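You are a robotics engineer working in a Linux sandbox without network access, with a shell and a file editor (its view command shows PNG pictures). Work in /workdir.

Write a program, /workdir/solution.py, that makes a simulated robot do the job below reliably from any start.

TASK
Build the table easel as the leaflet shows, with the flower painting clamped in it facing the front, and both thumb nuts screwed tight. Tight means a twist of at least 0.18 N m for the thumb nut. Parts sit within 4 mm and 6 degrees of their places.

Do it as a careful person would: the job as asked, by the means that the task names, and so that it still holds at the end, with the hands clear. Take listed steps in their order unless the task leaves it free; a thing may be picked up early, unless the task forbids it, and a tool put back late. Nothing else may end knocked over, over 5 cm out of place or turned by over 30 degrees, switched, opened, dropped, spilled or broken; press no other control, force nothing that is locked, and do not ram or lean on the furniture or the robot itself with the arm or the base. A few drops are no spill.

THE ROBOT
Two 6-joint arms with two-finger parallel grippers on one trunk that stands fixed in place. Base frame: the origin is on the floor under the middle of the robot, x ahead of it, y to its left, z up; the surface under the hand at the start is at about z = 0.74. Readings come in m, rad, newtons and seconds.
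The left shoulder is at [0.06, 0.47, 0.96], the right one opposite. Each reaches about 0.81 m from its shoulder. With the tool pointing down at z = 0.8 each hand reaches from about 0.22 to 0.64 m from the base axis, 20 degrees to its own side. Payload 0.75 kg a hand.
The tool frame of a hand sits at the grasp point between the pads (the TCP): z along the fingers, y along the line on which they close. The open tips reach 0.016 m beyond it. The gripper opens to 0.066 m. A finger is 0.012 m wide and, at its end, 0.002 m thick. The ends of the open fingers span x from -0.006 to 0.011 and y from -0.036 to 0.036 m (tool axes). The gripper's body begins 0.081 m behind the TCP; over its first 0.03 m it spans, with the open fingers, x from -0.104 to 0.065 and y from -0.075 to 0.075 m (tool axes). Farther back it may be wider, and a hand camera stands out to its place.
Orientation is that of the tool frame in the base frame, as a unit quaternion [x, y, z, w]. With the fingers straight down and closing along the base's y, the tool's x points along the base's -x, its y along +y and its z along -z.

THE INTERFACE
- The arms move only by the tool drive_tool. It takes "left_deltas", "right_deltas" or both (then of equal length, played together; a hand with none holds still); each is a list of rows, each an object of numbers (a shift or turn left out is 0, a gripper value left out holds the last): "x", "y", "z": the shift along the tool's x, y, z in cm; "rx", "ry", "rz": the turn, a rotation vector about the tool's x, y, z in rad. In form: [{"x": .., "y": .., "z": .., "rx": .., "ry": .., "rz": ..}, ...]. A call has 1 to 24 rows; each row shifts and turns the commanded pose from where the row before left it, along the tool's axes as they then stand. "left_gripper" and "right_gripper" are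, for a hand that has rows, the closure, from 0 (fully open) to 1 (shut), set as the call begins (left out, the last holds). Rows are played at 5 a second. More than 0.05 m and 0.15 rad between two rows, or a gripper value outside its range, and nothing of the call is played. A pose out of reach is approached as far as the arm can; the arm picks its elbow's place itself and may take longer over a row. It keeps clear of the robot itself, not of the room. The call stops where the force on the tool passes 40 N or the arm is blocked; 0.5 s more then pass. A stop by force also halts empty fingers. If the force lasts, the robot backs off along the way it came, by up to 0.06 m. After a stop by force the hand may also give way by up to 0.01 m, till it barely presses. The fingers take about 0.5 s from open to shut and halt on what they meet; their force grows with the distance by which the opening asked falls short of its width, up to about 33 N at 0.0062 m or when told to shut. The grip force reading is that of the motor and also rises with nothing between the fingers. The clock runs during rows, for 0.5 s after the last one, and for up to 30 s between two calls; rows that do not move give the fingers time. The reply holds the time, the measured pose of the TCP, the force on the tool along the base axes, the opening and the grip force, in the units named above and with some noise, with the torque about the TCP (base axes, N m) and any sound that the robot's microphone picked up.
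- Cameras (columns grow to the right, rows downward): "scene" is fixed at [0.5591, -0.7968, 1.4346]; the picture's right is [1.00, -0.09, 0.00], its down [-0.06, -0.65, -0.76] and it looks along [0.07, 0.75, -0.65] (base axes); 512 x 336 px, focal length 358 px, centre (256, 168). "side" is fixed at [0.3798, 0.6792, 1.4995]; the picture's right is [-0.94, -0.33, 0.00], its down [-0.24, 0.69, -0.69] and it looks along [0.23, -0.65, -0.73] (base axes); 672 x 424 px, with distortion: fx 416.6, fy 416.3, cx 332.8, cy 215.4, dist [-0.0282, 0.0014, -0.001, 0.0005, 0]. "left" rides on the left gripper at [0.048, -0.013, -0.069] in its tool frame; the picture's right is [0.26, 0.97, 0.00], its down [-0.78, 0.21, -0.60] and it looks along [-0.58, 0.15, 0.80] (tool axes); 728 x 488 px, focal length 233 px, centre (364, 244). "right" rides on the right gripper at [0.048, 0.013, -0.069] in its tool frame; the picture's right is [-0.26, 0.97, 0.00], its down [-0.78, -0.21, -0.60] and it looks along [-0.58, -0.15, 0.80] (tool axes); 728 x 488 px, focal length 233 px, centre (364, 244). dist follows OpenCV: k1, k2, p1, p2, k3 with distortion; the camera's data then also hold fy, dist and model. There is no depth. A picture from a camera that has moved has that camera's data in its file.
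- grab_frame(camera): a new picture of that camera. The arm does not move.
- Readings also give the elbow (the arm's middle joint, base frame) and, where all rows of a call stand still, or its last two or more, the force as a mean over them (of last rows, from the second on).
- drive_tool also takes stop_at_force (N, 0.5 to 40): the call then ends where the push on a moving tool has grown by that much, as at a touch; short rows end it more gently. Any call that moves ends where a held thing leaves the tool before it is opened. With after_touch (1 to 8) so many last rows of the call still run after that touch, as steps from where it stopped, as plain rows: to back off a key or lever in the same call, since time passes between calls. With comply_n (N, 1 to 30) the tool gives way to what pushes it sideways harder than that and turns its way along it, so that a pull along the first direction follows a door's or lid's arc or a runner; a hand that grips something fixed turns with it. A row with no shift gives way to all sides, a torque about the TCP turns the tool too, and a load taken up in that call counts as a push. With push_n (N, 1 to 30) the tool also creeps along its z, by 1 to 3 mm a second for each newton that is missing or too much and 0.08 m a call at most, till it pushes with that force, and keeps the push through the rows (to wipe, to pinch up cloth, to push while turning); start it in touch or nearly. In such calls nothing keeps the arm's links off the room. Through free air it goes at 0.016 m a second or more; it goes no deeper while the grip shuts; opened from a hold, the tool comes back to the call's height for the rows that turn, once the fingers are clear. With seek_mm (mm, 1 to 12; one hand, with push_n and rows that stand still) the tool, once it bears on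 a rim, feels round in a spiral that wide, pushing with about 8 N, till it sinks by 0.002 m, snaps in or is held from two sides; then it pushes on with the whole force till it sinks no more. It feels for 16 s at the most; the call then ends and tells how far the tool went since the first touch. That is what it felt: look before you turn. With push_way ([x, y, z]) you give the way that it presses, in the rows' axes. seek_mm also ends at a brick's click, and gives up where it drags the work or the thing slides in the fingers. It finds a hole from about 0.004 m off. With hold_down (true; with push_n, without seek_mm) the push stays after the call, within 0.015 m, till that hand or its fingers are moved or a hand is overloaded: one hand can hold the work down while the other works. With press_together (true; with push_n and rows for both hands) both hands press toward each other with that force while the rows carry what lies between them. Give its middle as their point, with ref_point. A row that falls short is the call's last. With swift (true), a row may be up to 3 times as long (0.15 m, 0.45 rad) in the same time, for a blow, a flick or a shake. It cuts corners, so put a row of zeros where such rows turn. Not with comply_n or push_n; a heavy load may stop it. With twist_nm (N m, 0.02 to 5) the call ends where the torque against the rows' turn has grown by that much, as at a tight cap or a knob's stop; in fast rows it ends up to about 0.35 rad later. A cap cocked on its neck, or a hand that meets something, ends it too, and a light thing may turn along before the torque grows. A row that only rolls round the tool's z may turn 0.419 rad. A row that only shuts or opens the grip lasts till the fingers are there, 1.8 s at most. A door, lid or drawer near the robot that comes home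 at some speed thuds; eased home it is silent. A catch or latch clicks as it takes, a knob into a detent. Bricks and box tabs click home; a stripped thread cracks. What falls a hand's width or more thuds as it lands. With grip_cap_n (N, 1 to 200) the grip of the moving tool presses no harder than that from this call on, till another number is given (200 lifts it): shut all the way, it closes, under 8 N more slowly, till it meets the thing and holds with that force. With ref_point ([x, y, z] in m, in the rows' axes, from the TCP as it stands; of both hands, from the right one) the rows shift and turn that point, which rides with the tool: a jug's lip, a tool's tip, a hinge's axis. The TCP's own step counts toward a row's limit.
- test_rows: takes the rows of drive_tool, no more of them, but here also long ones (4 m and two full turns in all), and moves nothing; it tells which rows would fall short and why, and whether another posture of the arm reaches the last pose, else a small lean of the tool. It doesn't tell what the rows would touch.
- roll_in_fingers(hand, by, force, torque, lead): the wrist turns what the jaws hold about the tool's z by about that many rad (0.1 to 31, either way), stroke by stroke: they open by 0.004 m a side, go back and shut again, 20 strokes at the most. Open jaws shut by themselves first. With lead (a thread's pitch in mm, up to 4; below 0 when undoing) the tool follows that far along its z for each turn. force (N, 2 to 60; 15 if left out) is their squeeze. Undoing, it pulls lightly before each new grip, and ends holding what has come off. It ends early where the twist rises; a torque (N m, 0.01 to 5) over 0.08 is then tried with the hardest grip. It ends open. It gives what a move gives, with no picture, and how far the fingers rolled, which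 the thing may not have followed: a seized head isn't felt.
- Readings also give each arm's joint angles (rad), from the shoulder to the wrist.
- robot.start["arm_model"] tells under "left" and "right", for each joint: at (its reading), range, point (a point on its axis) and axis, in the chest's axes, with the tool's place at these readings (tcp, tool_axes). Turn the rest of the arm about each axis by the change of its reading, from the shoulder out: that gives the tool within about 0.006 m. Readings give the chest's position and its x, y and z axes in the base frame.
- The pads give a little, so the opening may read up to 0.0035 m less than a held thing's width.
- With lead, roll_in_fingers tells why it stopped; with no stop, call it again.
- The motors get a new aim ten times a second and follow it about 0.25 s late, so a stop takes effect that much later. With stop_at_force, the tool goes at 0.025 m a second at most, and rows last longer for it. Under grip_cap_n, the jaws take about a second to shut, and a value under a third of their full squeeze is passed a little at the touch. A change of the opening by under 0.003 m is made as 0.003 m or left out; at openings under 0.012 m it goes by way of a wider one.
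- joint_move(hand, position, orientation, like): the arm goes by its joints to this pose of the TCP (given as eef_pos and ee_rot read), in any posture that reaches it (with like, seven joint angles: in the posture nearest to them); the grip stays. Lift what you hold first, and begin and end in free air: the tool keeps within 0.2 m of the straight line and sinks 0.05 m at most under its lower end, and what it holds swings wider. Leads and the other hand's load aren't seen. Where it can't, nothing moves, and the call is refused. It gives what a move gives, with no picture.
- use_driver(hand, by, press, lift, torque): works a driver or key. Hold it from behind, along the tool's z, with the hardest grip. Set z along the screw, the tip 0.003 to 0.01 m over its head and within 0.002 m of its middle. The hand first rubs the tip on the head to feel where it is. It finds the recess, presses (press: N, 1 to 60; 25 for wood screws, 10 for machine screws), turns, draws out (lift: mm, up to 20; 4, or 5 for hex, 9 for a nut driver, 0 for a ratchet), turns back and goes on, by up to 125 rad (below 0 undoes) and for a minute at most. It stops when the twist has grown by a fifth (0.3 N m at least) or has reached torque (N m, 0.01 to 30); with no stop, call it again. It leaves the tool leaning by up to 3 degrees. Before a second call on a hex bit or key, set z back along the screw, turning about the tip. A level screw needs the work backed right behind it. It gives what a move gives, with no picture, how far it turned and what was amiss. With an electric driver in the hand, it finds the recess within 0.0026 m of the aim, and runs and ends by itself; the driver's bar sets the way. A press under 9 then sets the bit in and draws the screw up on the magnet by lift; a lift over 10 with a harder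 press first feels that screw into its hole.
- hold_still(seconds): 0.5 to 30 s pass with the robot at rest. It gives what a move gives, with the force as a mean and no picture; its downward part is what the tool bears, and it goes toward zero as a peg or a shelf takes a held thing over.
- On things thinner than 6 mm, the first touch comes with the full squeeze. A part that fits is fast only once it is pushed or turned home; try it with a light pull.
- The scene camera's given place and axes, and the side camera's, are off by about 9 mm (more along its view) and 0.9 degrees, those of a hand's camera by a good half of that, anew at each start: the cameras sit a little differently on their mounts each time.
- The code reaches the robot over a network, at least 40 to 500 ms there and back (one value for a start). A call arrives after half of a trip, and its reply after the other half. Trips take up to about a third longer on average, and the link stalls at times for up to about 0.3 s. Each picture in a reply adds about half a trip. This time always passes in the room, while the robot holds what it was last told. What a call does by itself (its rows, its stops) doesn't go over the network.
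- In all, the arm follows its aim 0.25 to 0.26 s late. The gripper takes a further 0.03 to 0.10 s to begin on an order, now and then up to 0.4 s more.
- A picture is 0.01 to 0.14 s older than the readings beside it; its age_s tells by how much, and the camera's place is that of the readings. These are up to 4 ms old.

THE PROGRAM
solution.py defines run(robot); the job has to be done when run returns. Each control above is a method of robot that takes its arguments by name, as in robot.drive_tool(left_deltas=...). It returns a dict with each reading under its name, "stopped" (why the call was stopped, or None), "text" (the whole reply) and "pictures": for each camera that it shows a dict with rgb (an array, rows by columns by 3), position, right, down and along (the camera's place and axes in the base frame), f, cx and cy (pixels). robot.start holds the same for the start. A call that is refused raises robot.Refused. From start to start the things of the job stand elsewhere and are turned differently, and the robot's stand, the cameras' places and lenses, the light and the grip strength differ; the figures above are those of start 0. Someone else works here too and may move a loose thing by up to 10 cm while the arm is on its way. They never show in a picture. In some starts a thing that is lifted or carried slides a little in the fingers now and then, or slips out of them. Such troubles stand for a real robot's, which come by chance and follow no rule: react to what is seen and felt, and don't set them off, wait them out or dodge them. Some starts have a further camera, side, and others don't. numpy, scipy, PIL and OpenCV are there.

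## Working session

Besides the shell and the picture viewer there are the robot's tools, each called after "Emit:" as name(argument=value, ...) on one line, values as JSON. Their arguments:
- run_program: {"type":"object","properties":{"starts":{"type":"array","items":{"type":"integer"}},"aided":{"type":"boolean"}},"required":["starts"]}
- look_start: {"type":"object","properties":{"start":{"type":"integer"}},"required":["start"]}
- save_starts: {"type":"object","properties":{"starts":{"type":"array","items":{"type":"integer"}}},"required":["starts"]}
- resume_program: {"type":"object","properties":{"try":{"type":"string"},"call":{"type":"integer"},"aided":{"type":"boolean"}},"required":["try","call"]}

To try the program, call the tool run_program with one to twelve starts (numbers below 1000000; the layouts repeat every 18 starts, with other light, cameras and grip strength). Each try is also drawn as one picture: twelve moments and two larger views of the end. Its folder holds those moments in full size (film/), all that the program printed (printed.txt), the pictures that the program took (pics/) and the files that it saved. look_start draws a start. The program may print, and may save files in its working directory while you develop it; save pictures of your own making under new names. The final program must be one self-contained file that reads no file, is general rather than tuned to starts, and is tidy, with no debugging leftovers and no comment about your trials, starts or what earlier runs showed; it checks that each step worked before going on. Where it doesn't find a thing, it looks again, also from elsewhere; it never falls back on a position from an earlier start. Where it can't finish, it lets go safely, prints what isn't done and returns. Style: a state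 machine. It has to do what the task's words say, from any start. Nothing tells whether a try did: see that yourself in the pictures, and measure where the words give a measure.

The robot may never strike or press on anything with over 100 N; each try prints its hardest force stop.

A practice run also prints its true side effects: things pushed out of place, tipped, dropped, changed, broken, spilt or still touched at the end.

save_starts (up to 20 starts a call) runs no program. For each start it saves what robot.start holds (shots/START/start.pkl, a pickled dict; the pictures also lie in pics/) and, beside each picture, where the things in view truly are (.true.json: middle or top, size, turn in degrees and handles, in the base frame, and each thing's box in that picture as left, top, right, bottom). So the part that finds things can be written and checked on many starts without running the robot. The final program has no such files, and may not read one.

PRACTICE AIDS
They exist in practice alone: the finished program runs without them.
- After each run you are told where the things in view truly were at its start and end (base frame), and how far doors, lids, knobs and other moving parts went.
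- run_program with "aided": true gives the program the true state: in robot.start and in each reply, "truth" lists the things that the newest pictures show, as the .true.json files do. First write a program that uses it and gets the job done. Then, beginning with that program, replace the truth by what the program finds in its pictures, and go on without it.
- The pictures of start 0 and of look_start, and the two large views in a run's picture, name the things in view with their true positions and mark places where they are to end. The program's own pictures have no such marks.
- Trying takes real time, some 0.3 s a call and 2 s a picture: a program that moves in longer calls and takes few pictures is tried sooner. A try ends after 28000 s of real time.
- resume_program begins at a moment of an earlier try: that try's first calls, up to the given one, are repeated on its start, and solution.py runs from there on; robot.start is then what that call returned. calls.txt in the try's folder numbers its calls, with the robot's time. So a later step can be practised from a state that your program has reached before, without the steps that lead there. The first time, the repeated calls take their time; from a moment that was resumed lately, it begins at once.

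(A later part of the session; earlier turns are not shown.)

```bash
cd /workdir; cat src/g_search.py src/h_look.py
```

```text
# ---------------------------------------------------------------- finding things

CELL = 2.5 * MM
AREA = np.stack(np.meshgrid(np.arange(0.25, 0.85, CELL), np.arange(-0.65, 0.65, CELL), indexing='ij'), axis=-1)


def ramp(x, zero, one):
    return np.clip((x - zero) / (one - zero), 0, 1)


def likeness(colours, material):
    """From 0 to 1: how much each colour looks like a material."""
    r, g, b = np.moveaxis(colours + 1, -1, 0)
    light, warm, red = (r + g + b) / 3, (r - b) / (r + b), (r - g) / (r + g)
    grey = ramp(np.abs(warm), 0.15, 0.08) * ramp(np.abs(red), 0.12, 0.06)
    brown = ramp(warm, 0.08, 0.16) * ramp(red, 0.3, 0.24) * ramp(red, 0.0, 0.04)
    if material == WOOD:
        return brown * ramp(light, 62, 85)
    if material == BOARD:
        return brown * (0.6 + 0.4 * ramp(light, 110, 80))
    if material == RED:
        return ramp(red, 0.25, 0.38)
    if material == KNOB:
        return grey * ramp(light, 100, 80)
    return grey * (ramp(light, 135, 165) if material == WHITE else ramp(light, 55, 80))


def cover(view, solids, grow=3):
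    """A mask of the pixels that (pose, solid) pairs take up."""
    mask = np.zeros(view.rgb.shape[:2], np.uint8)
    for T, solid in solids:
        pixels, depth = view.project(apply(T, solid.corners))
        if depth.min() > 0:
            cv2.fillConvexPoly(mask, cv2.convexHull(np.clip(pixels, -2e4, 2e4).round().astype(np.int32)), 1)
    return cv2.dilate(mask, np.ones((grow, grow), np.uint8)) > 0


def plan_view(views, material, z, bodies):
    """Over the table at height z: above 0 where the views agree on a material that no known body explains."""
    total, count = np.zeros(AREA.shape[:2]), np.zeros(AREA.shape[:2])
    for view in views:
        alike = (WOOD, BOARD) if material == BOARD else (material,)
        explained = cover(view, [(b.T, s) for b in bodies for s in b.shape.solids if s.material in alike])
        fingers = cover(view, [(b.T, s) for b in view.grippers() for s in b.shape.solids])
        vote = np.where(explained | fingers, 0, 2.6 * likeness(view.colours(), material) - 1.6)
        pixels, depth = view.project(np.dstack([AREA, np.full(AREA.shape[:2], z)]))
        weight = view.inside(pixels) * (depth > 0.03) / (0.02 + depth ** 2)
        seen = sample(np.dstack([vote, 1 - fingers - 0.5 * (explained & ~fingers)]).astype(np.float32), pixels)
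        total, count = total + weight * seen[..., 0], count + weight * seen[..., 1]
    return np.clip(total / (count + 1), -1, 1).astype(np.float32)


def guesses(part, rest, views, world, near, reach, count=4):
    """Poses at which the part's footprint fills a patch of its colour, the likeliest first."""
    own = np.vstack([apply(rest, s.corners) for s in part.shape.solids if s.material == part.material])
    lowest, half = apply(rest, part.shape.corners)[:, 2].min(), np.ptp(own, axis=0)[:2] / 2
    offset = (apply(rest, (part.shape.low + part.shape.high) / 2) - (own.min(0) + own.max(0)) / 2)[:2]
    height = 8 * MM if part.material == BOARD else 6 * MM + (own[:, 2].min() + 2 * own[:, 2].max()) / 3 - lowest
    others = [p for p in world.known() if p is not part]
    plan = plan_view(views, part.material, TABLE_Z + height, others)
    rim = np.clip(0.6 * half.min(), 5 * MM, 12 * MM)
    steps = np.arange(-int(norm(half + rim) / CELL), int(norm(half + rim) / CELL) + 1) * CELL
    cells = np.stack(np.meshgrid(steps, steps, indexing='ij'), axis=-1)
    yaws = np.arange(0, np.pi, 4 * DEG) if half.max() > 20 * MM else [0]
    scores = []
    for yaw in yaws:
        out = np.abs(cells @ about(2, yaw)[:2, :2]) - half
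        inside, ring = out.max(-1) <= 0, (out.max(-1) > CELL) & (out.max(-1) < rim + CELL)
        ends = ring & (out[..., half.argmax()] > CELL)
        kernel = inside / inside.sum() - 0.5 * ring / ring.sum() - 0.15 * ends / max(ends.sum(), 1)
        scores.append(cv2.filter2D(plan, -1, kernel.astype(np.float32), borderType=cv2.BORDER_CONSTANT))
    score, which = np.max(scores, axis=0), np.argmax(scores, axis=0)
    score[np.linalg.norm(AREA - near[:2], axis=-1) > reach] = -1
    for _ in range(count):
        cell = np.unravel_index(score.argmax(), score.shape)
        if score[cell] < 0.35:
            return
        upright_round = len(yaws) == 1 and abs(rest[2, 2]) > 0.9
        turns = [0] if upright_round else np.arange(8) * np.pi / 4 if len(yaws) == 1 else np.arange(part.halves) * np.pi
        yield [(AREA[cell] + about(2, yaw)[:2, :2] @ offset, about(2, yaw) @ rest[:3, :3])
               for yaw in yaws[which[cell]] + np.array(turns)]
        score[np.linalg.norm(AREA - AREA[cell], axis=-1) < max(25 * MM, 0.3 * half.max())] = -1


def jitter(views, exact=0):
    """The slack that the arms' readings leave to the cameras; the first few views are taken as exact."""
    return [Slack([view], (0.6, 0.12)) for view in views[exact:]]


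def refit(part, views, world, sigma, wide=False, exact=0):
    """Fit one part, within sigma along and about the room's axes. Gives the share of its edges that was found."""
    poses, bodies = [v.T for v in views], world.known()
    if wide:
        hunt(views, Slack([part], sigma, pose(part.middle())), bodies)
    share, points = fit(views, [part], [Slack([part], sigma, pose(part.middle()))] + jitter(views, exact), bodies)[part]
    for view, T in zip(views, poses):
        view.T = T
    return share


def filled(part, views, world):
    """How much the part's faces, where they should show, have its colour."""
    values = []
    for view in views:
        own = np.vstack([s.corners for s in part.shape.solids if s.material == part.material])
        mix = np.random.default_rng(0).dirichlet(np.full(len(own), 1.5 / len(own)), 150)
        pixels, depth = view.project(apply(part.T, mix @ own * 0.85 + own.mean(0) * 0.15))
        pixels, bodies = pixels[view.inside(pixels) & (depth > 0.02)], world.known() + view.grippers()
        _, _, material, which = cast(bodies, view.T[:3, 3], view.rays(pixels))
        pixels = pixels[(which == bodies.index(part)) & (material == part.material)].round().astype(int)
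        values.extend(likeness(view.rgb[pixels[:, 1], pixels[:, 0]] * view.gain, part.material))
    return np.sum(values) / (len(values) + 3)


def judge(part, views, world, sigma=(5, 5, 3, 3, 3, 4)):
    """Fit a part that is about in place in the nearest views. Gives from 0 to 1 how well it then matches them."""
    close = sorted((v for v in views if shows(v, part.middle(), world, part)),
                   key=lambda v: norm(v.T[:3, 3] - part.middle()))[:3]
    if not close:
        return 0.0
    share = refit(part, close, world, sigma, wide=True)
    return share * min(1, 0.3 + filled(part, close, world))


def search(part, views, world, near=np.array([0.5, 0.0]), reach=1.0):
    """Look for a part in some views and set its pose, None if it is not there. Says whether it was found."""
    best, found = 0.45, None
    for rest in part.rests:
        part.T = None
        for variants in list(guesses(part, rest, views, world, near, reach)):
            if best > 0.85:
                break
            for xy, R in variants:
                world.lay(part, xy, R)
                worth = judge(part, views, world)
                if worth > best and not world.overlaps(part):
                    best, found = worth, part.T
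    part.T, part.worth = found, best
    return found is not None


def shows(view, point, world, but=None):
    """Whether a point is in a view and not hidden."""
    pixel, depth = view.project(point)
    bodies = [b for b in world.known() + view.grippers() if b is not but]
    sight = point - view.T[:3, 3]
    return bool(depth > 0.03 and view.inside(pixel, 8)
                and cast(bodies, view.T[:3, 3], unit(sight)[None])[0][0] > norm(sight) - 12 * MM)


# ---------------------------------------------------------------- calibration

def white_balance(views):
    """Gains that turn the table, the commonest dull colour on it, into a middle grey."""
    points = np.c_[AREA[60:200:3, 60:-60:3].reshape(-1, 2)]
    points, colours = np.c_[points, np.full(len(points), TABLE_Z)], []
    for view in views:
        pixels, depth = view.project(points)
        pixels = pixels[view.inside(pixels) & (depth > 0.05)].round().astype(int)
        colours.extend(view.rgb[pixels[:, 1], pixels[:, 0]].astype(float) + 1)
    colours = np.array(colours)
    colours = colours[colours.mean(1) > 0.55 * np.percentile(colours.mean(1), 75)]
    warm = colours[:, 0] / colours[:, 2]
    return 120 / np.median(colours[warm <= np.percentile(warm, 50)], axis=0)


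def fit_mount(arm, views):
    """The camera's pose on the hand and its spread, from the fingers, which stay dark in every picture."""
    view, aloft = copy(views[0]), pose(3 * Z)
    view.__dict__.pop('image', None)
    grey = np.max([v.colours().mean(2) for v in views], axis=0)
    view.rgb, view.gain = np.dstack([np.minimum(grey, 135)] * 3), np.ones(3)
    view.T, view.riders, view.others = aloft @ arm.given_mount, [], []
    fingers = arm.gripper(aloft)[:2]
    slack = Slack(fingers, (6, 0.7), view.T)
    hunt([view], slack, fingers, blurs=(14, 8, 4, 2))
    shares = fit([view], fingers, [slack], fingers, (12, 8, 5, 3, 2))
    if min(share for share, _ in shares.values()) < 0.6:
        raise Trouble(f'the {arm.side} camera does not show its fingers clearly')
    return inv(fingers[0].T @ pose(Y * arm.opening / 2)) @ view.T, slack.spread


def calibrate(arms, mounts, sightings, base):
    """Joint offsets, camera mounts and the base's pose from sightings (view, camera in the base's frame, spread)."""
    rest = base.T

    def unpack(x):
        for k, arm in enumerate(arms):
            own = x[3 + 12 * k:15 + 12 * k]
            arm.offset, arm.mount = own[:6], mounts[arm][0] @ pose(own[6:9], rot(own[9:]))
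        base.T = nudged(rest, np.array([x[0], x[1], 0, 0, 0, x[2]]))

    def weights(spread, floor):
        return np.linalg.inv(np.linalg.cholesky(spread + np.diag(np.repeat(floor, 3) * UNITS) ** 2))

    def errors(x):
        unpack(x)
        out = []
        for k, arm in enumerate(arms):
            out += [arm.offset / (np.array([1.5, 0.5, 0.5, 2.5, 1.5, 1.5]) * DEG),
                    weights(mounts[arm][1], (0.1, 0.02)) @ x[9 + 12 * k:15 + 12 * k]]
        for view, seen, spread in sightings:
            T = view.arm.chain.tool(view.reading + view.arm.offset) @ view.arm.mount
            out.append(weights(spread, (0.5, 0.1)) @ gap(inv(base.T @ seen) @ T, np.eye(4)))
        return np.concatenate(out)

    start = np.r_[np.zeros(3), np.concatenate([np.r_[arm.offset, np.zeros(6)] for arm in arms])]
    result = least_squares(errors, start, loss='soft_l1', f_scale=2, x_scale=0.01)
    return np.linalg.norm(errors(result.x)[24:].reshape(-1, 6), axis=1)


# ---------------------------------------------------------------- looking

def square(middle, half):
    return middle + half * np.array([[0, 0, 0], [1, 1, 0], [1, -1, 0], [-1, 1, 0], [-1, -1, 0]])


class Eyes:
    """Takes the hand cameras to where they see something."""

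    def __init__(self, robot):
        self.robot, self.world = robot, World()
        self.arms = self.left, self.right = [Arm(side, robot, self.world) for side in ('left', 'right')]
        self.left.other, self.right.other = self.right, self.left
        self.dice = np.random.default_rng(0)

    def vantages(self, arm, points, distance, toward, spread, cost=None, room=20 * MM, but=(), floor=0.0):
        """Joint angles from which the camera sees points past its fingers, the best first."""
        points, count, dice = np.atleast_2d(points), 4000, self.dice
        ways = unit(unit(toward) + spread * dice.normal(size=(count, 3)) * dice.random((count, 1)))
        across = unit(np.cross(ways, dice.normal(size=(count, 3))))
        spots = about(0, -dice.uniform(0.2, 0.6, count)) @ about(1, dice.normal(0, 0.12, count))
        ranges = distance * dice.uniform(0.9, 1.4, count)
        cameras = np.tile(np.eye(4), (count, 1, 1))
        cameras[:, :3, :3] = np.stack([across, np.cross(-ways, across), -ways], axis=-1) @ spots
        cameras[:, :3, 3] = points.mean(0) + ways * ranges[:, None]
        tools = cameras @ inv(arm.mount)
        Q, margin = arm.chain.solve(tools)
        lens = arm.lens
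        pixels = lens.project((points - cameras[:, None, :3, 3]) @ cameras[:, :3, :3])[0]
        fingers = cover(lens, [(b.T, s) for b in arm.gripper(inv(arm.mount))[:2] for s in b.shape.solids], 21)
        hidden = ~lens.inside(pixels, 25) | (sample(fingers.astype(np.uint8), pixels) > 0)
        costs = (1 - ways @ unit(toward)) * 3 / max(spread, 0.3) + 2 * ranges / distance + 4 * hidden.mean(1)
        costs += 0.25 * np.linalg.norm((Q - arm.q) * [1.5, 1.5, 1.5, 1, 1, 0.6], axis=1) if cost is None else cost(Q)
        order = [k for k in np.argsort(costs) if margin[k] > 0.08 and tools[k, 2, 3] > floor]
        bodies = [b for b in self.world.known() + arm.other.gripper(arm.other.T) if b not in but]
        for k in order[:400]:
            sight = points - cameras[k, :3, 3]
            free = cast(bodies, cameras[k, :3, 3], unit(sight))[0] > np.linalg.norm(sight, axis=1) - 10 * MM
            if free.mean() > 0.74 and arm.clearance(Q[k])[0] >= room:
                yield Q[k]

    def look(self, arm, *wishes, **more):
        """A view from the best vantage that has a free way to it, or None."""
        for q in islice(self.vantages(arm, *wishes, **more), 3):
            corners = arm.route(q)
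            if corners:
                arm.travel(q, corners)
                return arm.view()
        return None

    def park(self, arm):
        """Take an arm out of the other one's way, hand down and high."""
        out = unit([1, -0.25 * np.sign(arm.chain.shoulder[1]), 0])
        R = np.column_stack([-out, np.cross(out, -Z), -Z])
        q = arm.chain.solve(pose(arm.chain.shoulder + 0.33 * out + 0.08 * Z, R))[0]
        if norm(q - arm.q) > 0.1:
            arm.travel(q)

    def varied_views(self, arm, point, distance, count, earlier=(), floor=0.0):
        """Views of a point from postures as unlike each other as can be."""
        views = list(earlier)
        for _ in range(count):
            taken = np.array([v.reading for v in views] + [arm.reading])

            def sameness(Q):
                return -2.0 * np.minimum(cdist(Q * [2, 2, 2, 1, 1, 0.7], taken * [2, 2, 2, 1, 1, 0.7]).min(1), 1.6)

            toward = Z + 0.6 * unit((arm.chain.shoulder - point) * [1, 1, 0])
            view = self.look(arm, square(point, 0.08), distance, toward, 0.8, sameness, but=[self.world.base],
                             floor=floor)
            views += [view] if view else []
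        return views[len(earlier):]

    def update(self, views):
        for view in views:
            view.T = view.arm.chain.tool(view.reading + view.arm.offset) @ view.arm.mount
            view.riders, view.gain = view.arm.gripper(inv(view.arm.mount))[:2], view.arm.gain
            view.__dict__.pop('image', None)

    def sight_base(self, view, doubt):
        """The camera's pose in the base's frame, with its spread, or None."""
        base, rest = self.world.base, self.world.base.T
        hunt([view], Slack([base], doubt, view.T), [base])
        slack = Slack([base], (15, 5), view.T)
        share, points = fit([view], [base], [slack], self.world.known(), (12, 8, 6, 4, 3, 2))[base]
        seen, base.T = inv(base.T) @ view.T, rest
        return (view, seen, slack.spread) if share > 0.6 and points > 60 else None

    def calibrate(self):
        """Find the base, and from it and the fingers where the cameras and the hands truly are."""
        base, views, mounts = self.world.base, [], {}
        for arm in self.arms:
            self.park(arm)
        for middle in ([0.52, 0, TABLE_Z], [0.55, 0.15, TABLE_Z], [0.55, -0.15, TABLE_Z]):
            for arm in self.arms:
                views += self.varied_views(arm, np.array(middle), 0.32, 3, floor=TABLE_Z + 0.2)
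                self.park(arm)
                own = [v for v in views if v.arm is arm]
                arm.gain = white_balance(own)
                self.update(own)
                mounts[arm] = fit_mount(arm, own)
                arm.mount = mounts[arm][0]
            self.update(views)
            if any(search(base, [view], self.world) for view in views[::-1]):
                break
        else:
            raise Trouble('the base is nowhere in view')
        self.world.lay(base, base.middle()[:2], about(2, heading(base.T[:3, 0])))
        for doubt in ((6, 2.5), (3, 0.8), None, (2, 0.5)):
            if doubt is None:
                for arm in self.arms:
                    views += self.varied_views(arm, base.middle(), 0.24, 3, [v for v in views if v.arm is arm],
                                               floor=TABLE_Z + 0.15)
                    self.park(arm)
                continue
            sightings = [s for s in (self.sight_base(view, doubt) for view in views) if s]
            errors = calibrate(self.arms, mounts, sightings, base)
            self.update(views)
        for arm in self.arms:
            if sum(s[0].arm is arm and error < 6 for s, error in zip(sightings, errors)) < 3:
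                raise Trouble(f'the {arm.side} camera\'s views of the base do not agree')
        return views
```

```bash
cd /workdir; cat src/i_plan.py src/j_hands.py
```

```text
# ---------------------------------------------------------------- planning grasps

PADS = np.array([3.65, 0, 11]) * MM  # where the finger tips bear, in the tool's frame
HOVER = 6 * MM


class Grasp:
    """A tool pose T in a part's frame, with the width that it spans and how poor a hold it gives.

    Fingers that come at a lean turn the part as they shut; seated is the tool's pose after that.
    """

    def __init__(self, seated, width, cost=0.0, lean=0.0):
        self.seated, self.width, self.cost, self.lean = seated, width, cost + abs(lean) / 2, lean
        self.T = seated @ pose(PADS) @ turn(X, lean * DEG) @ pose(-PADS)


def grasps(part, leans=(0,)):
    out = []
    for point, closing, width, cost in part.grips:
        for y in (closing, -closing):
            for angle in np.arange(0, 360, 7.5) * DEG:
                z = rot(y * angle) @ np.roll(closing, 1)
                R = np.column_stack([np.cross(y, z), y, z])
                out += [Grasp(pose(np.array(point) * MM - R @ PADS, R), width * MM, cost, lean) for lean in leans]
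    return out


def line(T, shift, step=12 * MM):
    """Poses from T to T moved by shift."""
    count = int(norm(shift) / step) + 2
    return np.array([shifted(T, shift * k) for k in np.linspace(0, 1, count)])


def awkwardness(arm, tools):
    """The cost of ways (rows of tool poses): an arm is clumsy near its limits, stretched, or with a straight wrist."""
    Q, margin = arm.chain.solve(tools)
    cost = 3 * ramp(margin, 0.08, 0) ** 2 + 2 * ramp(Q[..., 2], 1.1, 0.5) ** 2 + ramp(Q[..., 4], 0.6, 0.2) ** 2
    lowest = (tools[..., 2, :3] @ HOUSING_BALLS[:, :3].T - HOUSING_BALLS[:, 3]).min(-1) + tools[..., 2, 3]
    fair = (margin.min(-1) > 0.005) & (lowest.min(-1) > TABLE_Z) & (np.abs(np.diff(Q, axis=-2)).max((-1, -2)) < 1.2)
    return np.where(fair, cost.max(-1), np.inf)


def cramp(room):
    return np.inf if room < 1 * MM else 3 * ramp(room, 8 * MM, 1 * MM) ** 2


def way_out(arm, T, opening, ignore=(), length=35 * MM):
    """The shift that takes the open hand off T with the most room, and that room."""
    best, back = (None, -np.inf), -T[:3, 2]
    for way in (back, unit(back + Z), Z):
        Q, margin = arm.chain.solve(line(T, way * length, 7 * MM))
        if margin.min() > 0:
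            room = arm.clearance(Q, opening, ignore, load=False, other=False, enough=9 * MM).min()
            if room > best[1] + 0.5 * MM:
                best = way * length, room
            if room > 8 * MM or room < -4 * MM and way is back and arm.clearance(Q[0], opening, ignore, False, False) < 0:
                break
    return best


def gape(grasp):
    return min(grasp.width + 16 * MM, FULL_OPENING)


def ways_to(arm, part, path, holds):
    """For each grasp and each turn that leaves the part alike: the tool's way along the part's path, and its cost."""
    tools = np.array(path)[None, None] @ part.alike[None, :, None] @ np.array(holds)[:, None, None]
    return tools, awkwardness(arm, tools)


def roomiest(arm, part, grasp, tools, costs, resting):
    """The cheapest of some ways with room for the hand; each way begins where the hand is open. Cost and number."""
    best, ignore = (np.inf, None), () if resting else [part]
    opening = gape(grasp) if resting else min(grasp.width + 8 * MM, FULL_OPENING)
    for k in np.argsort(costs)[:18]:
        if costs[k] >= best[0]:
            break
        room = way_out(arm, tools[k, 0], opening, ignore)[1]
        if room > 1 * MM:
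            Q = arm.chain.solve(tools[k, 1:])[0]
            room = min(room, arm.clearance(Q, grasp.width, [part], False, False, 9 * MM).min())
        best = min(best, (costs[k] + cramp(room), k), key=lambda b: b[0])
    return best


def plan(arms, part, path, leans=(0,), extra=lambda arm, tools: 0):
    """The best arm and grasp to take a part from where it lies along a path (listed from its end), or None."""
    holds, options, best = grasps(part, leans), [], (np.inf, None)
    for arm in arms:
        picks = ways_to(arm, part, line(part.T, Z * 30 * MM, 30 * MM), [g.T for g in holds])
        places = ways_to(arm, part, path, [g.seated for g in holds])
        costs = places[1] + extra(arm, places[0])
        for k, grasp in enumerate(holds):
            options.append((grasp.cost + picks[1][k].min() + costs[k].min(), arm, grasp,
                            picks[0][k], picks[1][k], places[0][k], costs[k]))
    for bound, arm, grasp, pick_tools, pick_costs, place_tools, place_costs in sorted(options, key=lambda o: o[0]):
        if bound >= best[0]:
            break
        cost, pick = roomiest(arm, part, grasp, pick_tools, pick_costs, True)
        if cost + grasp.cost + place_costs.min() < best[0]:
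            more, place = roomiest(arm, part, grasp, place_tools, place_costs, False)
            if grasp.cost + cost + more < best[0]:
                best = grasp.cost + cost + more, (arm, grasp, pick, place)
    return best


def sweep(arm, nut, frame, hold):
    """The longest stroke with which a hand can turn a nut clockwise: rows of tool poses, 5 degrees apart."""
    home = heading(frame[:3, 3] - arm.chain.shoulder) - heading((frame @ hold)[:3, 2])
    tools = np.array([frame @ turn(Z, home - a) @ hold for a in np.arange(-100, 101, 5) * DEG])
    pairs = np.stack([tools[:-1], tools[1:]], axis=1)
    Q = arm.chain.solve(tools)[0]
    good = (awkwardness(arm, pairs) < 1.6) & (np.abs(np.diff(Q, axis=0)).max(1) < 0.3)
    if good.any():
        good[good] = arm.clearance(Q[1:][good], 42 * MM, [nut], False, False, 9 * MM) > 3 * MM
    edges = np.flatnonzero(np.diff(np.r_[0, good, 0])).reshape(-1, 2)
    first, last = max(edges, key=np.ptp, default=(0, 0))
    return tools[first:last + 1]


# ---------------------------------------------------------------- taking and placing

class Hands(Eyes):
    """Grasps parts and brings them home, with the other hand's camera as a second eye."""

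    def reach(self, arm, part, grasp, sigma):
        """Bring the open hand round a part, looking on the way."""
        out = way_out(arm, part.T @ grasp.T, gape(grasp))[0]
        arm.set_jaws(gape(grasp))
        arm.travel(arm.chain.solve(shifted(part.T @ grasp.T, out))[0])
        for share, wide in ((0.5, True), (0.0, False)):
            view, before = arm.view(), part.middle()
            match = refit(part, [view], self.world, sigma, wide, exact=1) * min(1, 0.3 + filled(part, [view], self.world))
            log('reach', part.name, round(match, 2), (part.middle() - before) / MM, gap(shifted(part.T @ grasp.T, out * (1 if wide else 0.5)), arm.T) / UNITS)  # dev
            snap('reach', [view], self.world, 2, at=part.T @ grasp.T @ [*PADS, 1], half=150)  # dev
            if match < 0.4 or norm(part.middle() - before) > 12 * MM:
                raise Trouble(f'the {part.name} is no longer where it was')
            goal = shifted(part.T @ grasp.T, out * share)
            arm.slide(goal, 6 * MM)
            arm.settle(goal, (1.5, 1.5) if share else (1.2, 0.8, 1.0, 1.5, 1.5, 1.5))
            sigma = (1.5, 1)
        log('at grasp', gap(goal, arm.T) / UNITS)  # dev

    def shut(self, arm, part, grasp, **options):
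        arm.set_jaws(0, 6, **options)
        log('shut', arm.opening / MM, self.robot.last[arm.side + '_grip_force'])  # dev
        if not -5 * MM < arm.opening - grasp.width < (4 + abs(grasp.lean) / 2) * MM:
            raise Trouble(f'the fingers shut to {arm.opening / MM:.0f} mm on the {part.name}')
        arm.hold(part)

    def in_fingers(self, arm, doubt=1.0):
        """The slack of a held part: the fingers centre it between them, but it may slide and swing there."""
        pads, part = arm.T @ pose(PADS), arm.held
        spot = apply(inv(part.T), pads[:3, 3])
        if len(part.alike) > 2:
            across, middle = unit(part.T[:3, :3].T @ pads[:3, 1] * [1, 1, 0]), np.zeros(3)
        else:
            across, middle = self.grasp.seated[:3, 1], apply(self.grasp.seated, PADS)
        centred = pose(spot + across * ((middle - spot) @ across), part.T[:3, :3].T @ pads[:3, :3])
        centred[:3, :3] = rot(np.cross(centred[:3, 1], across)) @ centred[:3, :3]
        return Slack([part], (doubt, 0.3, doubt, 1.2, 2 * doubt, 1.0), pads, pads @ inv(centred))

    def find_in_fingers(self, arm, views):
        """Fit the held part where it was, and where a wide search puts it; keep the clearly better of the two."""
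        part, known, results = arm.held, self.world.known(), []
        for doubt in (1, 4):
            if doubt > 1:
                hunt(views, self.in_fingers(arm, doubt), known)
            share, points = fit(views, [part], [self.in_fingers(arm, 1)] + jitter(views, 1), known)[part]
            results.append((share - 0.12 * (doubt > 1), part.T))
            if share > 0.75:
                break
        before = arm.grip  # dev
        share, part.T = max(results, key=lambda r: r[0])
        arm.hold(part)
        log('hold', [round(float(r[0]), 2) for r in results], points, mm(pose(-PADS) @ arm.grip @ inv(before) @ pose(PADS)))  # dev
        return share

    def let_go(self, arm, part, extra=8 * MM):
        arm.hold(None)
        arm.set_jaws(min(arm.opening + extra, FULL_OPENING))
        out = way_out(arm, arm.T, arm.opening, [part])[0]
        arm.slide(shifted(arm.T, Z * 30 * MM if out is None else out), 5 * MM)

    def watch(self, arm, second=True, doubt=1.0):
        """Fit the easel and the held part in both hands' pictures. Gives the share of each one's edges found."""
        part, world = arm.held, self.world
        views = [arm.view()] + ([arm.other.view()] if second else [])
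        slacks = world.easel_slacks(doubt) + [Slack([v], (2, 0.4)) for v in views[1:]]
        slacks += [self.in_fingers(arm, doubt)] if part else []
        shares = fit(views, world.easel() + [part] * bool(part), slacks, world.known(), (7, 5, 3, 2, 2))
        if part and shares[part][0] < 0.6 and doubt > 1:
            self.find_in_fingers(arm, views)
        arm.hold(part)
        self.views = views  # dev
        return shares

    def second_eye(self, arm, point, axis):
        """Take the other hand's camera to see a point from across this hand's line of sight."""
        other = arm.other
        sight = unit((arm.T @ arm.mount)[:3, 3] - point)
        home = unit((other.chain.shoulder - point) * [1, 1, 0])
        across = unit(np.cross(axis, sight))
        across *= np.sign(across @ home)
        toward = unit(across + 0.7 * home + 0.5 * axis + 0.25 * Z)
        points = point + 4 * MM * np.array([[0, 0, 0], across, -across, axis, 3 * axis])
        return any(self.look(other, points, distance, toward, spread, but=[arm.held], floor=TABLE_Z + 0.07)
                   for distance, spread in ((0.13, 0.6), (0.18, 0.7), (0.26, 0.8)))
```

```bash
cd /workdir; cat src/k_job.py dev/main.py dev/harness.py dev/e5.py dev/last.sh dev/build.sh
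```

```text
# ---------------------------------------------------------------- the job

class Job(Hands):
    """The state machine: each state does one thing and names the next."""

    def __init__(self, robot):
        super().__init__(robot)
        world = self.world
        self.steps = [(world.uprights, 1), (world.uprights, -1), (world.pins, 1), (world.pins, -1), ([world.ledge], 0),
                      ([world.painting], 0), ([world.clamp], 0), ([world.rail], 0), (world.nuts, 1), (world.nuts, -1)]
        self.state = 'survey'

    def survey(self):
        world, views = self.world, self.calibrate()
        for arm in self.arms:
            side = np.sign(arm.chain.shoulder[1])
            spot = square(world.base.T[:3, 3] + [-0.04, 0.28 * side, 0], 0.13)
            for toward in ([-0.35, 0.45 * side, 1], [-0.35, -0.35 * side, 1], [-0.7, 0, 1]):
                views.append(self.look(arm, spot, 0.3, toward, 0.2, floor=TABLE_Z + 0.17))
            self.park(arm)
        views = [v for v in views if v]
        for part in world.parts[1:]:
            search(part, views, world)
            if part is world.painting:
                part.T = world.boards[1].T @ IN_HOLDER
                judge(part, views, world)
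            log(part.name, part.T is not None and mm(part.T))  # dev
        self.home = world.base.T
        return 'draw_base'

    def draw_base(self):
        world, base = self.world, self.world.base
        middle = apply(self.home, (BASE.low + BASE.high) / 2)
        goal = pose(R=about(2, heading(self.home[:3, 0]) + 22 * DEG))
        goal = shifted(goal, middle + 0.038 * unit([-1, np.clip((0.02 - middle[1]) * 12, -0.7, 0.7), 0]) - apply(goal, (BASE.low + BASE.high) / 2))
        path = np.array([nudged(base.T, gap(goal, base.T) * k) for k in np.linspace(0, 1, 5)])
        options = []
        for arm in self.arms:
            holds = grasps(base)
            tools, costs = ways_to(arm, base, path, [g.T for g in holds])
            options += [(costs[k, 0] + abs(g.T[2, 2] + 0.7), arm, g, tools[k], costs[k]) for k, g in enumerate(holds)]
        for cost, arm, grasp, tools, costs in sorted(options, key=lambda o: o[0]):
            if roomiest(arm, base, grasp, tools, costs, True)[1] is not None:
                break
        log('drag', arm.side, cost, mm(grasp.T), mm(goal))  # dev
        self.reach(arm, base, grasp, (3, 1))
        self.shut(arm, base, grasp)
        for _ in range(6):
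            d = gap(goal, base.T) * [1, 1, 0, 0, 0, 1]
            if norm(d[:2]) < 4 * MM and abs(d[5]) < 2 * DEG:
                break
            arm.slide(nudged(base.T, d * 0.7) @ inv(arm.grip), 4 * MM, False, base.T[:3, 3])
            log('dragged', mm(base.T))  # dev
        self.let_go(arm, base, 20 * MM)
        view = self.look(arm, square(base.middle(), 0.08), 0.22, [-0.3, 0.3 * np.sign(arm.chain.shoulder[1]), 1], 0.3, but=[base])
        share = refit(base, [view], world, (4, 4, 1, 0.3, 0.3, 2), True, exact=1)
        log('base', share, mm(base.T), (base.middle() - middle) / MM)  # dev
        self.park(arm)
        return 'choose'

    def way_in(self, part, side):
        outs = np.linspace(0, part.fit.way + HOVER + 10 * MM, int(part.fit.way / 0.02) + 3)
        return [self.world.place(part, side, out) for out in outs]

    def choose(self):
        if not self.steps:
            return None
        parts, self.side = self.steps[0]
        plans = []
        for leans in ((0,), (0, -4, 4, -8, 8, -12, 12, -16, 16)):
            plans = [(*plan(self.arms, p, self.way_in(p, self.side), leans, self.blindness(p)), p) for p in parts if not p.built]
            cost, best, self.part = min(plans, key=lambda p: p[0])
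            if cost < 5:
                break
        if best is None:
            raise Trouble(f'no arm can bring the {self.part.name} to its place')
        self.arm, self.grasp, pick, _ = best
        self.part.T = self.part.T @ self.part.alike[pick]
        log('plan', self.part.name, self.arm.side, round(cost, 1), apply(self.grasp.T, PADS) / MM, (self.part.T @ self.grasp.T)[:3, :3].T.ravel())  # dev
        return 'take'

    def mouths(self, part):
        """Where the part first meets the easel."""
        points = [(0, 0, 0)] if self.side else [(0, y * MM, 0) for y in (-SPAN, SPAN)]
        return apply(self.world.place(part, self.side, part.fit.mouth), points)

    def blindness(self, part):
        def cost(arm, tools):
            cameras = tools[:, :, -1] @ arm.mount
            local = (self.mouths(part) - cameras[..., None, :3, 3]) @ cameras[..., :3, :3]
            pixels, depth = arm.lens.project(local)
            return 1.5 * (1 - np.mean(arm.lens.inside(pixels, 20) & (depth > 0), axis=-1))
        return cost

    def take(self):
        arm, part = self.arm, self.part
        self.park(arm.other)
        self.reach(arm, part, self.grasp, (3, 2))
        self.shut(arm, part, self.grasp, grip_cap_n=10 if self.grasp.lean else 200)
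        arm.slide(shifted(arm.T, Z * 30 * MM), 4 * MM)
        if self.grasp.lean:
            arm.set_jaws(0, grip_cap_n=200)
            part.T = part.T @ self.grasp.T @ inv(self.grasp.seated)
            arm.hold(None)
            arm.hold(part)
        if len(part.alike) <= 2:
            self.find_in_fingers(arm, [arm.view()])
        return 'carry'

    def recover(self):
        arm, part = self.arm, self.part
        arm.hold(None)
        arm.set_jaws(40 * MM)
        near, part.T = part.middle() * [1, 1, 0] + Z * TABLE_Z, None
        side = np.sign(arm.chain.shoulder[1])
        views = [self.look(arm, square(near, 0.1), 0.25, toward, 0.2, floor=TABLE_Z + 0.14)
                 for toward in ([-0.35, 0.45 * side, 1], [-0.35, -0.35 * side, 1])]
        views = [v for v in views if v]
        found = search(part, views, self.world, near, 0.15)
        snap('refound', views, self.world)  # dev
        if not found:
            raise Trouble(f'the {part.name} is lost')
        return 'choose'

    def carry(self):
        arm, part, world = self.arm, self.part, self.world
        held = Grasp(inv(arm.grip), arm.opening)
        tools, costs = ways_to(arm, part, self.way_in(part, self.side), [held.T])
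        cost, k = roomiest(arm, part, held, tools[0], (costs + self.blindness(part)(arm, tools))[0], False)
        if k is None:
            raise Trouble(f'the {part.name} cannot be brought home as it lies in the fingers')
        self.twist = part.alike[k]
        log('carry', cost, k, arm.chain.solve(tools[0, k, -1])[0] / DEG)  # dev
        arm.travel(arm.chain.solve(tools[0, k, -1])[0])
        arm.claim = list(arm.chain.solve(tools[0, k, ::2])[0])
        axis = world.place(part, self.side)[:3, 2]
        mouth = min(self.mouths(part), key=lambda p: norm(p - arm.other.chain.shoulder))
        self.second = self.second_eye(arm, mouth, axis)
        arm.claim = []
        return 'align'

    def tool_for(self, out):
        return self.world.place(self.part, self.side, out) @ self.twist @ inv(self.arm.grip)

    def offset(self):
        """How far the held part is from home, in the axes of its place."""
        home = self.world.place(self.part, self.side) @ self.twist
        out = (self.part.T[:3, 3] - home[:3, 3]) @ home[:3, 2]
        there = self.world.place(self.part, self.side, out)
        d = gap(inv(there) @ self.part.T @ inv(self.twist), np.eye(4))
        d[2] = out
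        return d

    def steer(self, out, within, **more):
        return self.arm.settle(self.tool_for(out), within, self.world.place(self.part, self.side, out), **more)

    def see(self, doubt=1.0):
        mouth = self.mouths(self.part).mean(0)
        shares = self.watch(self.arm, self.second, doubt)
        log('see', self.offset() / UNITS, ' '.join('%s%d/%d' % (b.name[:2], 100 * s, n) for b, (s, n) in shares.items() if n), round(self.arm.opening / MM, 1))  # dev
        snap('see', self.views, self.world, 3, at=self.part.T[:3, 3] if self.side else mouth, half=110 if self.side else 240)  # dev
        return self.offset()

    def advance(self, step, free=False):
        """One short step along the way in. The joints stay loaded, which keeps the next step true."""
        arm, before = self.arm, self.offset()[2]
        arm.follow([arm.chain.solve(self.tool_for(before - step))[0]], False, ease=False)
        if free or before - self.offset()[2] > 0.7 * step:
            arm.lead.learn(*arm.lesson)
        log('  in', round((before - step) / MM, 1), self.offset() / UNITS, self.arm.force)  # dev
        return self.offset()

    def align(self):
        self.see(2.0)
        for _ in range(3):
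            self.steer(self.part.fit.way + HOVER, (1.5, 1.5, 2, 1, 1, 1.5))
            if norm((self.offset() - self.see(1.5))[:3]) < 0.7 * MM:
                break
        return 'enter'

    def enter(self):
        fit, d = self.part.fit, self.offset()
        for run in range(24):
            while d[2] > fit.mouth + 1.7 * MM:
                d = self.advance(np.clip((d[2] - fit.mouth) / 3, 2 * MM, 6 * MM), True)
            if norm(d[:2]) < fit.gate:
                push = 2 * MM
                for _ in range(int(fit.push / MM)):
                    before, d = d[2], self.advance(push)
                    push = min(push + 2 * MM * (before - d[2] < push / 2), fit.push)
                    if d[2] < fit.mouth - fit.depth - 0.5 * MM:
                        break
                if self.see()[2] < fit.mouth - fit.depth + 0.5 * MM:
                    return 'insert'
            self.arm.slide(self.tool_for(fit.mouth + HOVER + 2 * MM), free=False)
            d = self.see() if run % 3 == 2 else self.offset()
        raise Trouble(f'the {self.part.name} does not enter')

    def insert(self):
        fit, d = self.part.fit, self.offset()
        push, stalls, seen = 3 * MM, 0, d[2]
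        while d[2] > -1 * MM and stalls < 3:
            before, d = d[2], self.advance(min(push, d[2] + 3 * MM))
            stalls = stalls + 1 if before - d[2] < 0.4 * MM and (push >= fit.push or d[2] < 2 * MM) else 0
            push = min(push + 2 * MM, fit.push if before - d[2] < push / 2 else min(fit.push, 6 * MM))
            if seen - d[2] > 13 * fit.depth or seen > 6 * MM > d[2]:
                d = self.see()
                seen = d[2]
        self.arm.follow([self.arm.q], False)
        return 'release'

    def release(self):
        arm, part = self.arm, self.part
        self.let_go(arm, part)
        part.built, part.side, part.twist = True, self.side, self.twist
        part.T = self.world.place(part, self.side) @ self.twist
        self.steps.pop(0)
        self.see()
        for each in (arm.other, arm):
            self.park(each)
        return 'choose'
def run(robot):
    robot, job = resumed(robot)
    stop = open('/workdir/dev/stop.txt').read().split()
    if job is None: job = Job(robot)
    else: refresh(job)
    first = True; troubles = 0
    while job.state:
        name = '%s%d' % (job.state, 10 - len(job.steps))
        if name in stop and not first: break
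        log('== STATE', name); t = time.time()
        try: job.state = getattr(job, job.state)()
        except Trouble as e:
            log('TROUBLE', e); troubles += 1
            if troubles > int(stop[0]): break
            job.state = 'recover'
        first = False
        if job.state: checkpoint(job, '%s%d' % (job.state, 10 - len(job.steps)))


# ================================================================ DEV HARNESS (not part of the final program)
import pickle, time, os, sys, traceback, io
np.set_printoptions(precision=1, suppress=True, linewidth=170)
_LOG = open('log.txt', 'a') if not globals().get('OFFLINE') else sys.stdout
_ROBOT = [None]
def log(*a):
    r = _ROBOT[0]
    a = [round(float(x), 2) if isinstance(x, (float, np.floating)) else x for x in a]
    print('[%d]' % (r.count if r else 0), *a, file=_LOG, flush=True)
def mm(T): return np.r_[T[:3, 3] * 1000, rotvec(T[:3, :3]) / DEG].round(1)
class Spy:
    def __init__(s, robot, count=0):
        s.robot, s.start, s.Refused, s.count, s.last = robot, robot.start, robot.Refused, count, robot.start
        s.out = open('replies.pkl', 'wb') if not globals().get('OFFLINE') else None
        s.store('start', {}, robot.start); _ROBOT[0] = s; s.truth = robot.start.get('truth')
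    def store(s, name, kw, r):
        s.key = _key(r)
        if s.out is None: return
        r = dict(r)
        if r.get('pictures'):
            r['pictures'] = {c: dict(p, rgb=cv2.imencode('.png', p['rgb'], [cv2.IMWRITE_PNG_COMPRESSION, 1])[1]) for c, p in r['pictures'].items()}
        pickle.dump((s.count, name, kw, r), s.out); s.out.flush()
    def __getattr__(s, name):
        f = getattr(s.robot, name)
        def call(**kw):
            r = f(**kw); s.count += 1; s.store(name, kw, r)
            if 'truth' in r: s.truth = r['truth']
            if 'time_s' in r: s.last = r
            if r.get('stopped') or any('out of reach' in k for k in r): log('STOP', name, r.get('stopped') or [k for k in r if 'out of reach' in k])
            if any('sound' in k or 'hear' in k or 'microphone' in k for k in r): log('SOUND', {k: v for k, v in r.items() if 'sound' in k or 'hear' in k or 'microphone' in k})
            return r
        return call
_SHAPES = {k: v for k, v in list(globals().items()) if isinstance(v, Shape)}
class _P(pickle.Pickler):
    def persistent_id(s, o):
        if isinstance(o, Spy): return ('robot',)
        if isinstance(o, Shape):
            for k, v in _SHAPES.items():
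                if v is o: return ('shape', k)
            for k, v in FINGERS.items():
                if v is o: return ('finger', k)
        if isinstance(o, type) and globals().get(o.__name__) is o and o.__module__ == Body.__module__: return ('class', o.__name__)
class _U(pickle.Unpickler):
    def persistent_load(s, k):
        return _ROBOT[0] if k[0] == 'robot' else FINGERS[k[1]] if k[0] == 'finger' else globals()[k[1]]
def _key(r):
    return 'left_eef_pos' in r and '_'.join('%d' % round(1e4 * v) for v in [r['time_s'] / 1000, *r['left_eef_pos'], *r['right_eef_pos']])
def checkpoint(obj, name):
    if globals().get('OFFLINE'): return
    if not _ROBOT[0].key: _ROBOT[0].hold_still(seconds=0.5)
    with open('cp_%04d_%s@%s.pkl' % (_ROBOT[0].count, name, _ROBOT[0].key), 'wb') as f: _P(f).dump(obj)
def resumed(robot):
    """(spy, state or None)"""
    import glob
    if robot.start.get('time_s') == 0: return Spy(robot), None
    vec = lambda k: np.array(k.split('_'), float) * [3, 1, 1, 1, 1, 1, 1]
    found = glob.glob('/workdir/runs/*/cp_*@*.pkl')
    d = {f: round(norm(vec(f.split('@')[1][:-4]) - vec(_key(robot.start)))) for f in found}
    f = min(found, key=lambda f: (d[f], os.path.dirname(f), os.path.getmtime(f)))
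    assert d[f] < 40, ('no checkpoint for this moment', f, d[f])
    spy = Spy(robot, int(os.path.basename(f)[3:7])); log('resumed', f, d[f])
    return spy, restore(f)
def snap(name, views, world, scale=1, cols=2, at=None, half=100, **kw):
    ims = []
    for v in views:
        crop = None
        if at is not None:
            c = np.clip(v.project(at[:3])[0], half, v.size - half); crop = (c[0] - half, c[1] - half, c[0] + half, c[1] + half)
        ims.append(draw(v, world.known(), scale, crop=crop, **kw))
    if not ims: return
    h = min(i.shape[0] for i in ims)
    cv2.imwrite('%04d_%s.jpg' % (_ROBOT[0].count, name), np.hstack([i[:h] for i in ims]))
def restore(path):
    with open(path, 'rb') as f: return _U(f).load()
_view = Arm.view
def _numbered(s):
    v = _view(s); v.n = _ROBOT[0].count; return v
Arm.view = _numbered
def refresh(E):
    """new static part data into a restored world"""
    for p, n in zip(E.world.parts, World().parts):
        for k, v in n.__dict__.items():
            if k in ('grips', 'alike', 'rests', 'shape', 'material', 'fit', 'play') or k not in p.__dict__: setattr(p, k, v)
    for a in E.arms:
        a.__dict__.setdefault('span', a.opening)
        c = Chain(_START0['arm_model'][a.side], np.zeros(3)); a.chain.low, a.chain.high = c.low, c.high
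_START0 = pickle.load(open('/workdir/shots/0/start.pkl', 'rb'))
def run(robot):
    robot, job = resumed(robot); refresh(job); W = job.world
    job.steps.reverse()
    near = np.array([0.47, -0.28, TABLE_Z]); arm = job.right
    views = [job.look(arm, square(near, 0.1), 0.22, toward, 0.2, floor=TABLE_Z + 0.12) for toward in ([-0.35, -0.45, 1], [-0.35, 0.35, 1])]
    for n in W.nuts: n.T = None
    for n in W.nuts: log(search(n, views, W), n.worth, mm(n.T))
    job.part, job.side, job.arm = W.nuts[0], -1, arm; part = job.part
    job.grasp = min((g for g in grasps(part) if g.T[2, 0] < 0 and g.T[0, 2] > 0), key=lambda g: abs(np.arccos(-g.T[2, 2]) - 52 * DEG))
    tools, costs = ways_to(arm, part, line(part.T, Z * 30 * MM, 30 * MM), [job.grasp.T])
    cost, k = roomiest(arm, part, job.grasp, tools[0], costs[0], True); log(cost, k)
    part.T = part.T @ part.alike[k]
    job.take()
    frame = W.place(part, -1, 8 * MM); stroke = sweep(arm, part, frame, inv(arm.grip)); log(len(stroke))
    job.twist = inv(frame) @ stroke[0] @ arm.grip
    arm.travel(arm.chain.solve(job.tool_for(25 * MM))[0])
    arm.claim = list(arm.chain.solve(stroke[::2])[0])
    job.second = job.second_eye(arm, frame[:3, 3], Z * 0.01 + unit(np.cross(Z, X)) * 0 + Z * 0.1); arm.claim = []
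    job.align(); checkpoint(job, 'nut')
    d = job.offset()
    while d[2] > 10.5 * MM: d = job.advance(2 * MM, True)
    job.see()
    for k in range(4): job.advance(3 * MM)
    job.see(); checkpoint(job, 'on')
cd /workdir; d=$(ls -d runs/${1}* | tail -1); echo $d; grep -v "${2:-XXXX}" $d/log.txt | cut -c1-190 | sed 's/  */ /g'; ls $d | cut -d@ -f1 | grep cp_ | tr '\n' ' '
#!/bin/bash
# build.sh            -> final (lines ending in "# dev" removed)
# build.sh dev/main.py -> with harness
cd /workdir
if [ $# -gt 0 ]; then cat src/*.py dev/harness.py dev/draw.py "$@" > solution.py; else cat src/*.py | grep -v '# dev$' > solution.py; fi
python -m py_compile solution.py && wc -l solution.py
```

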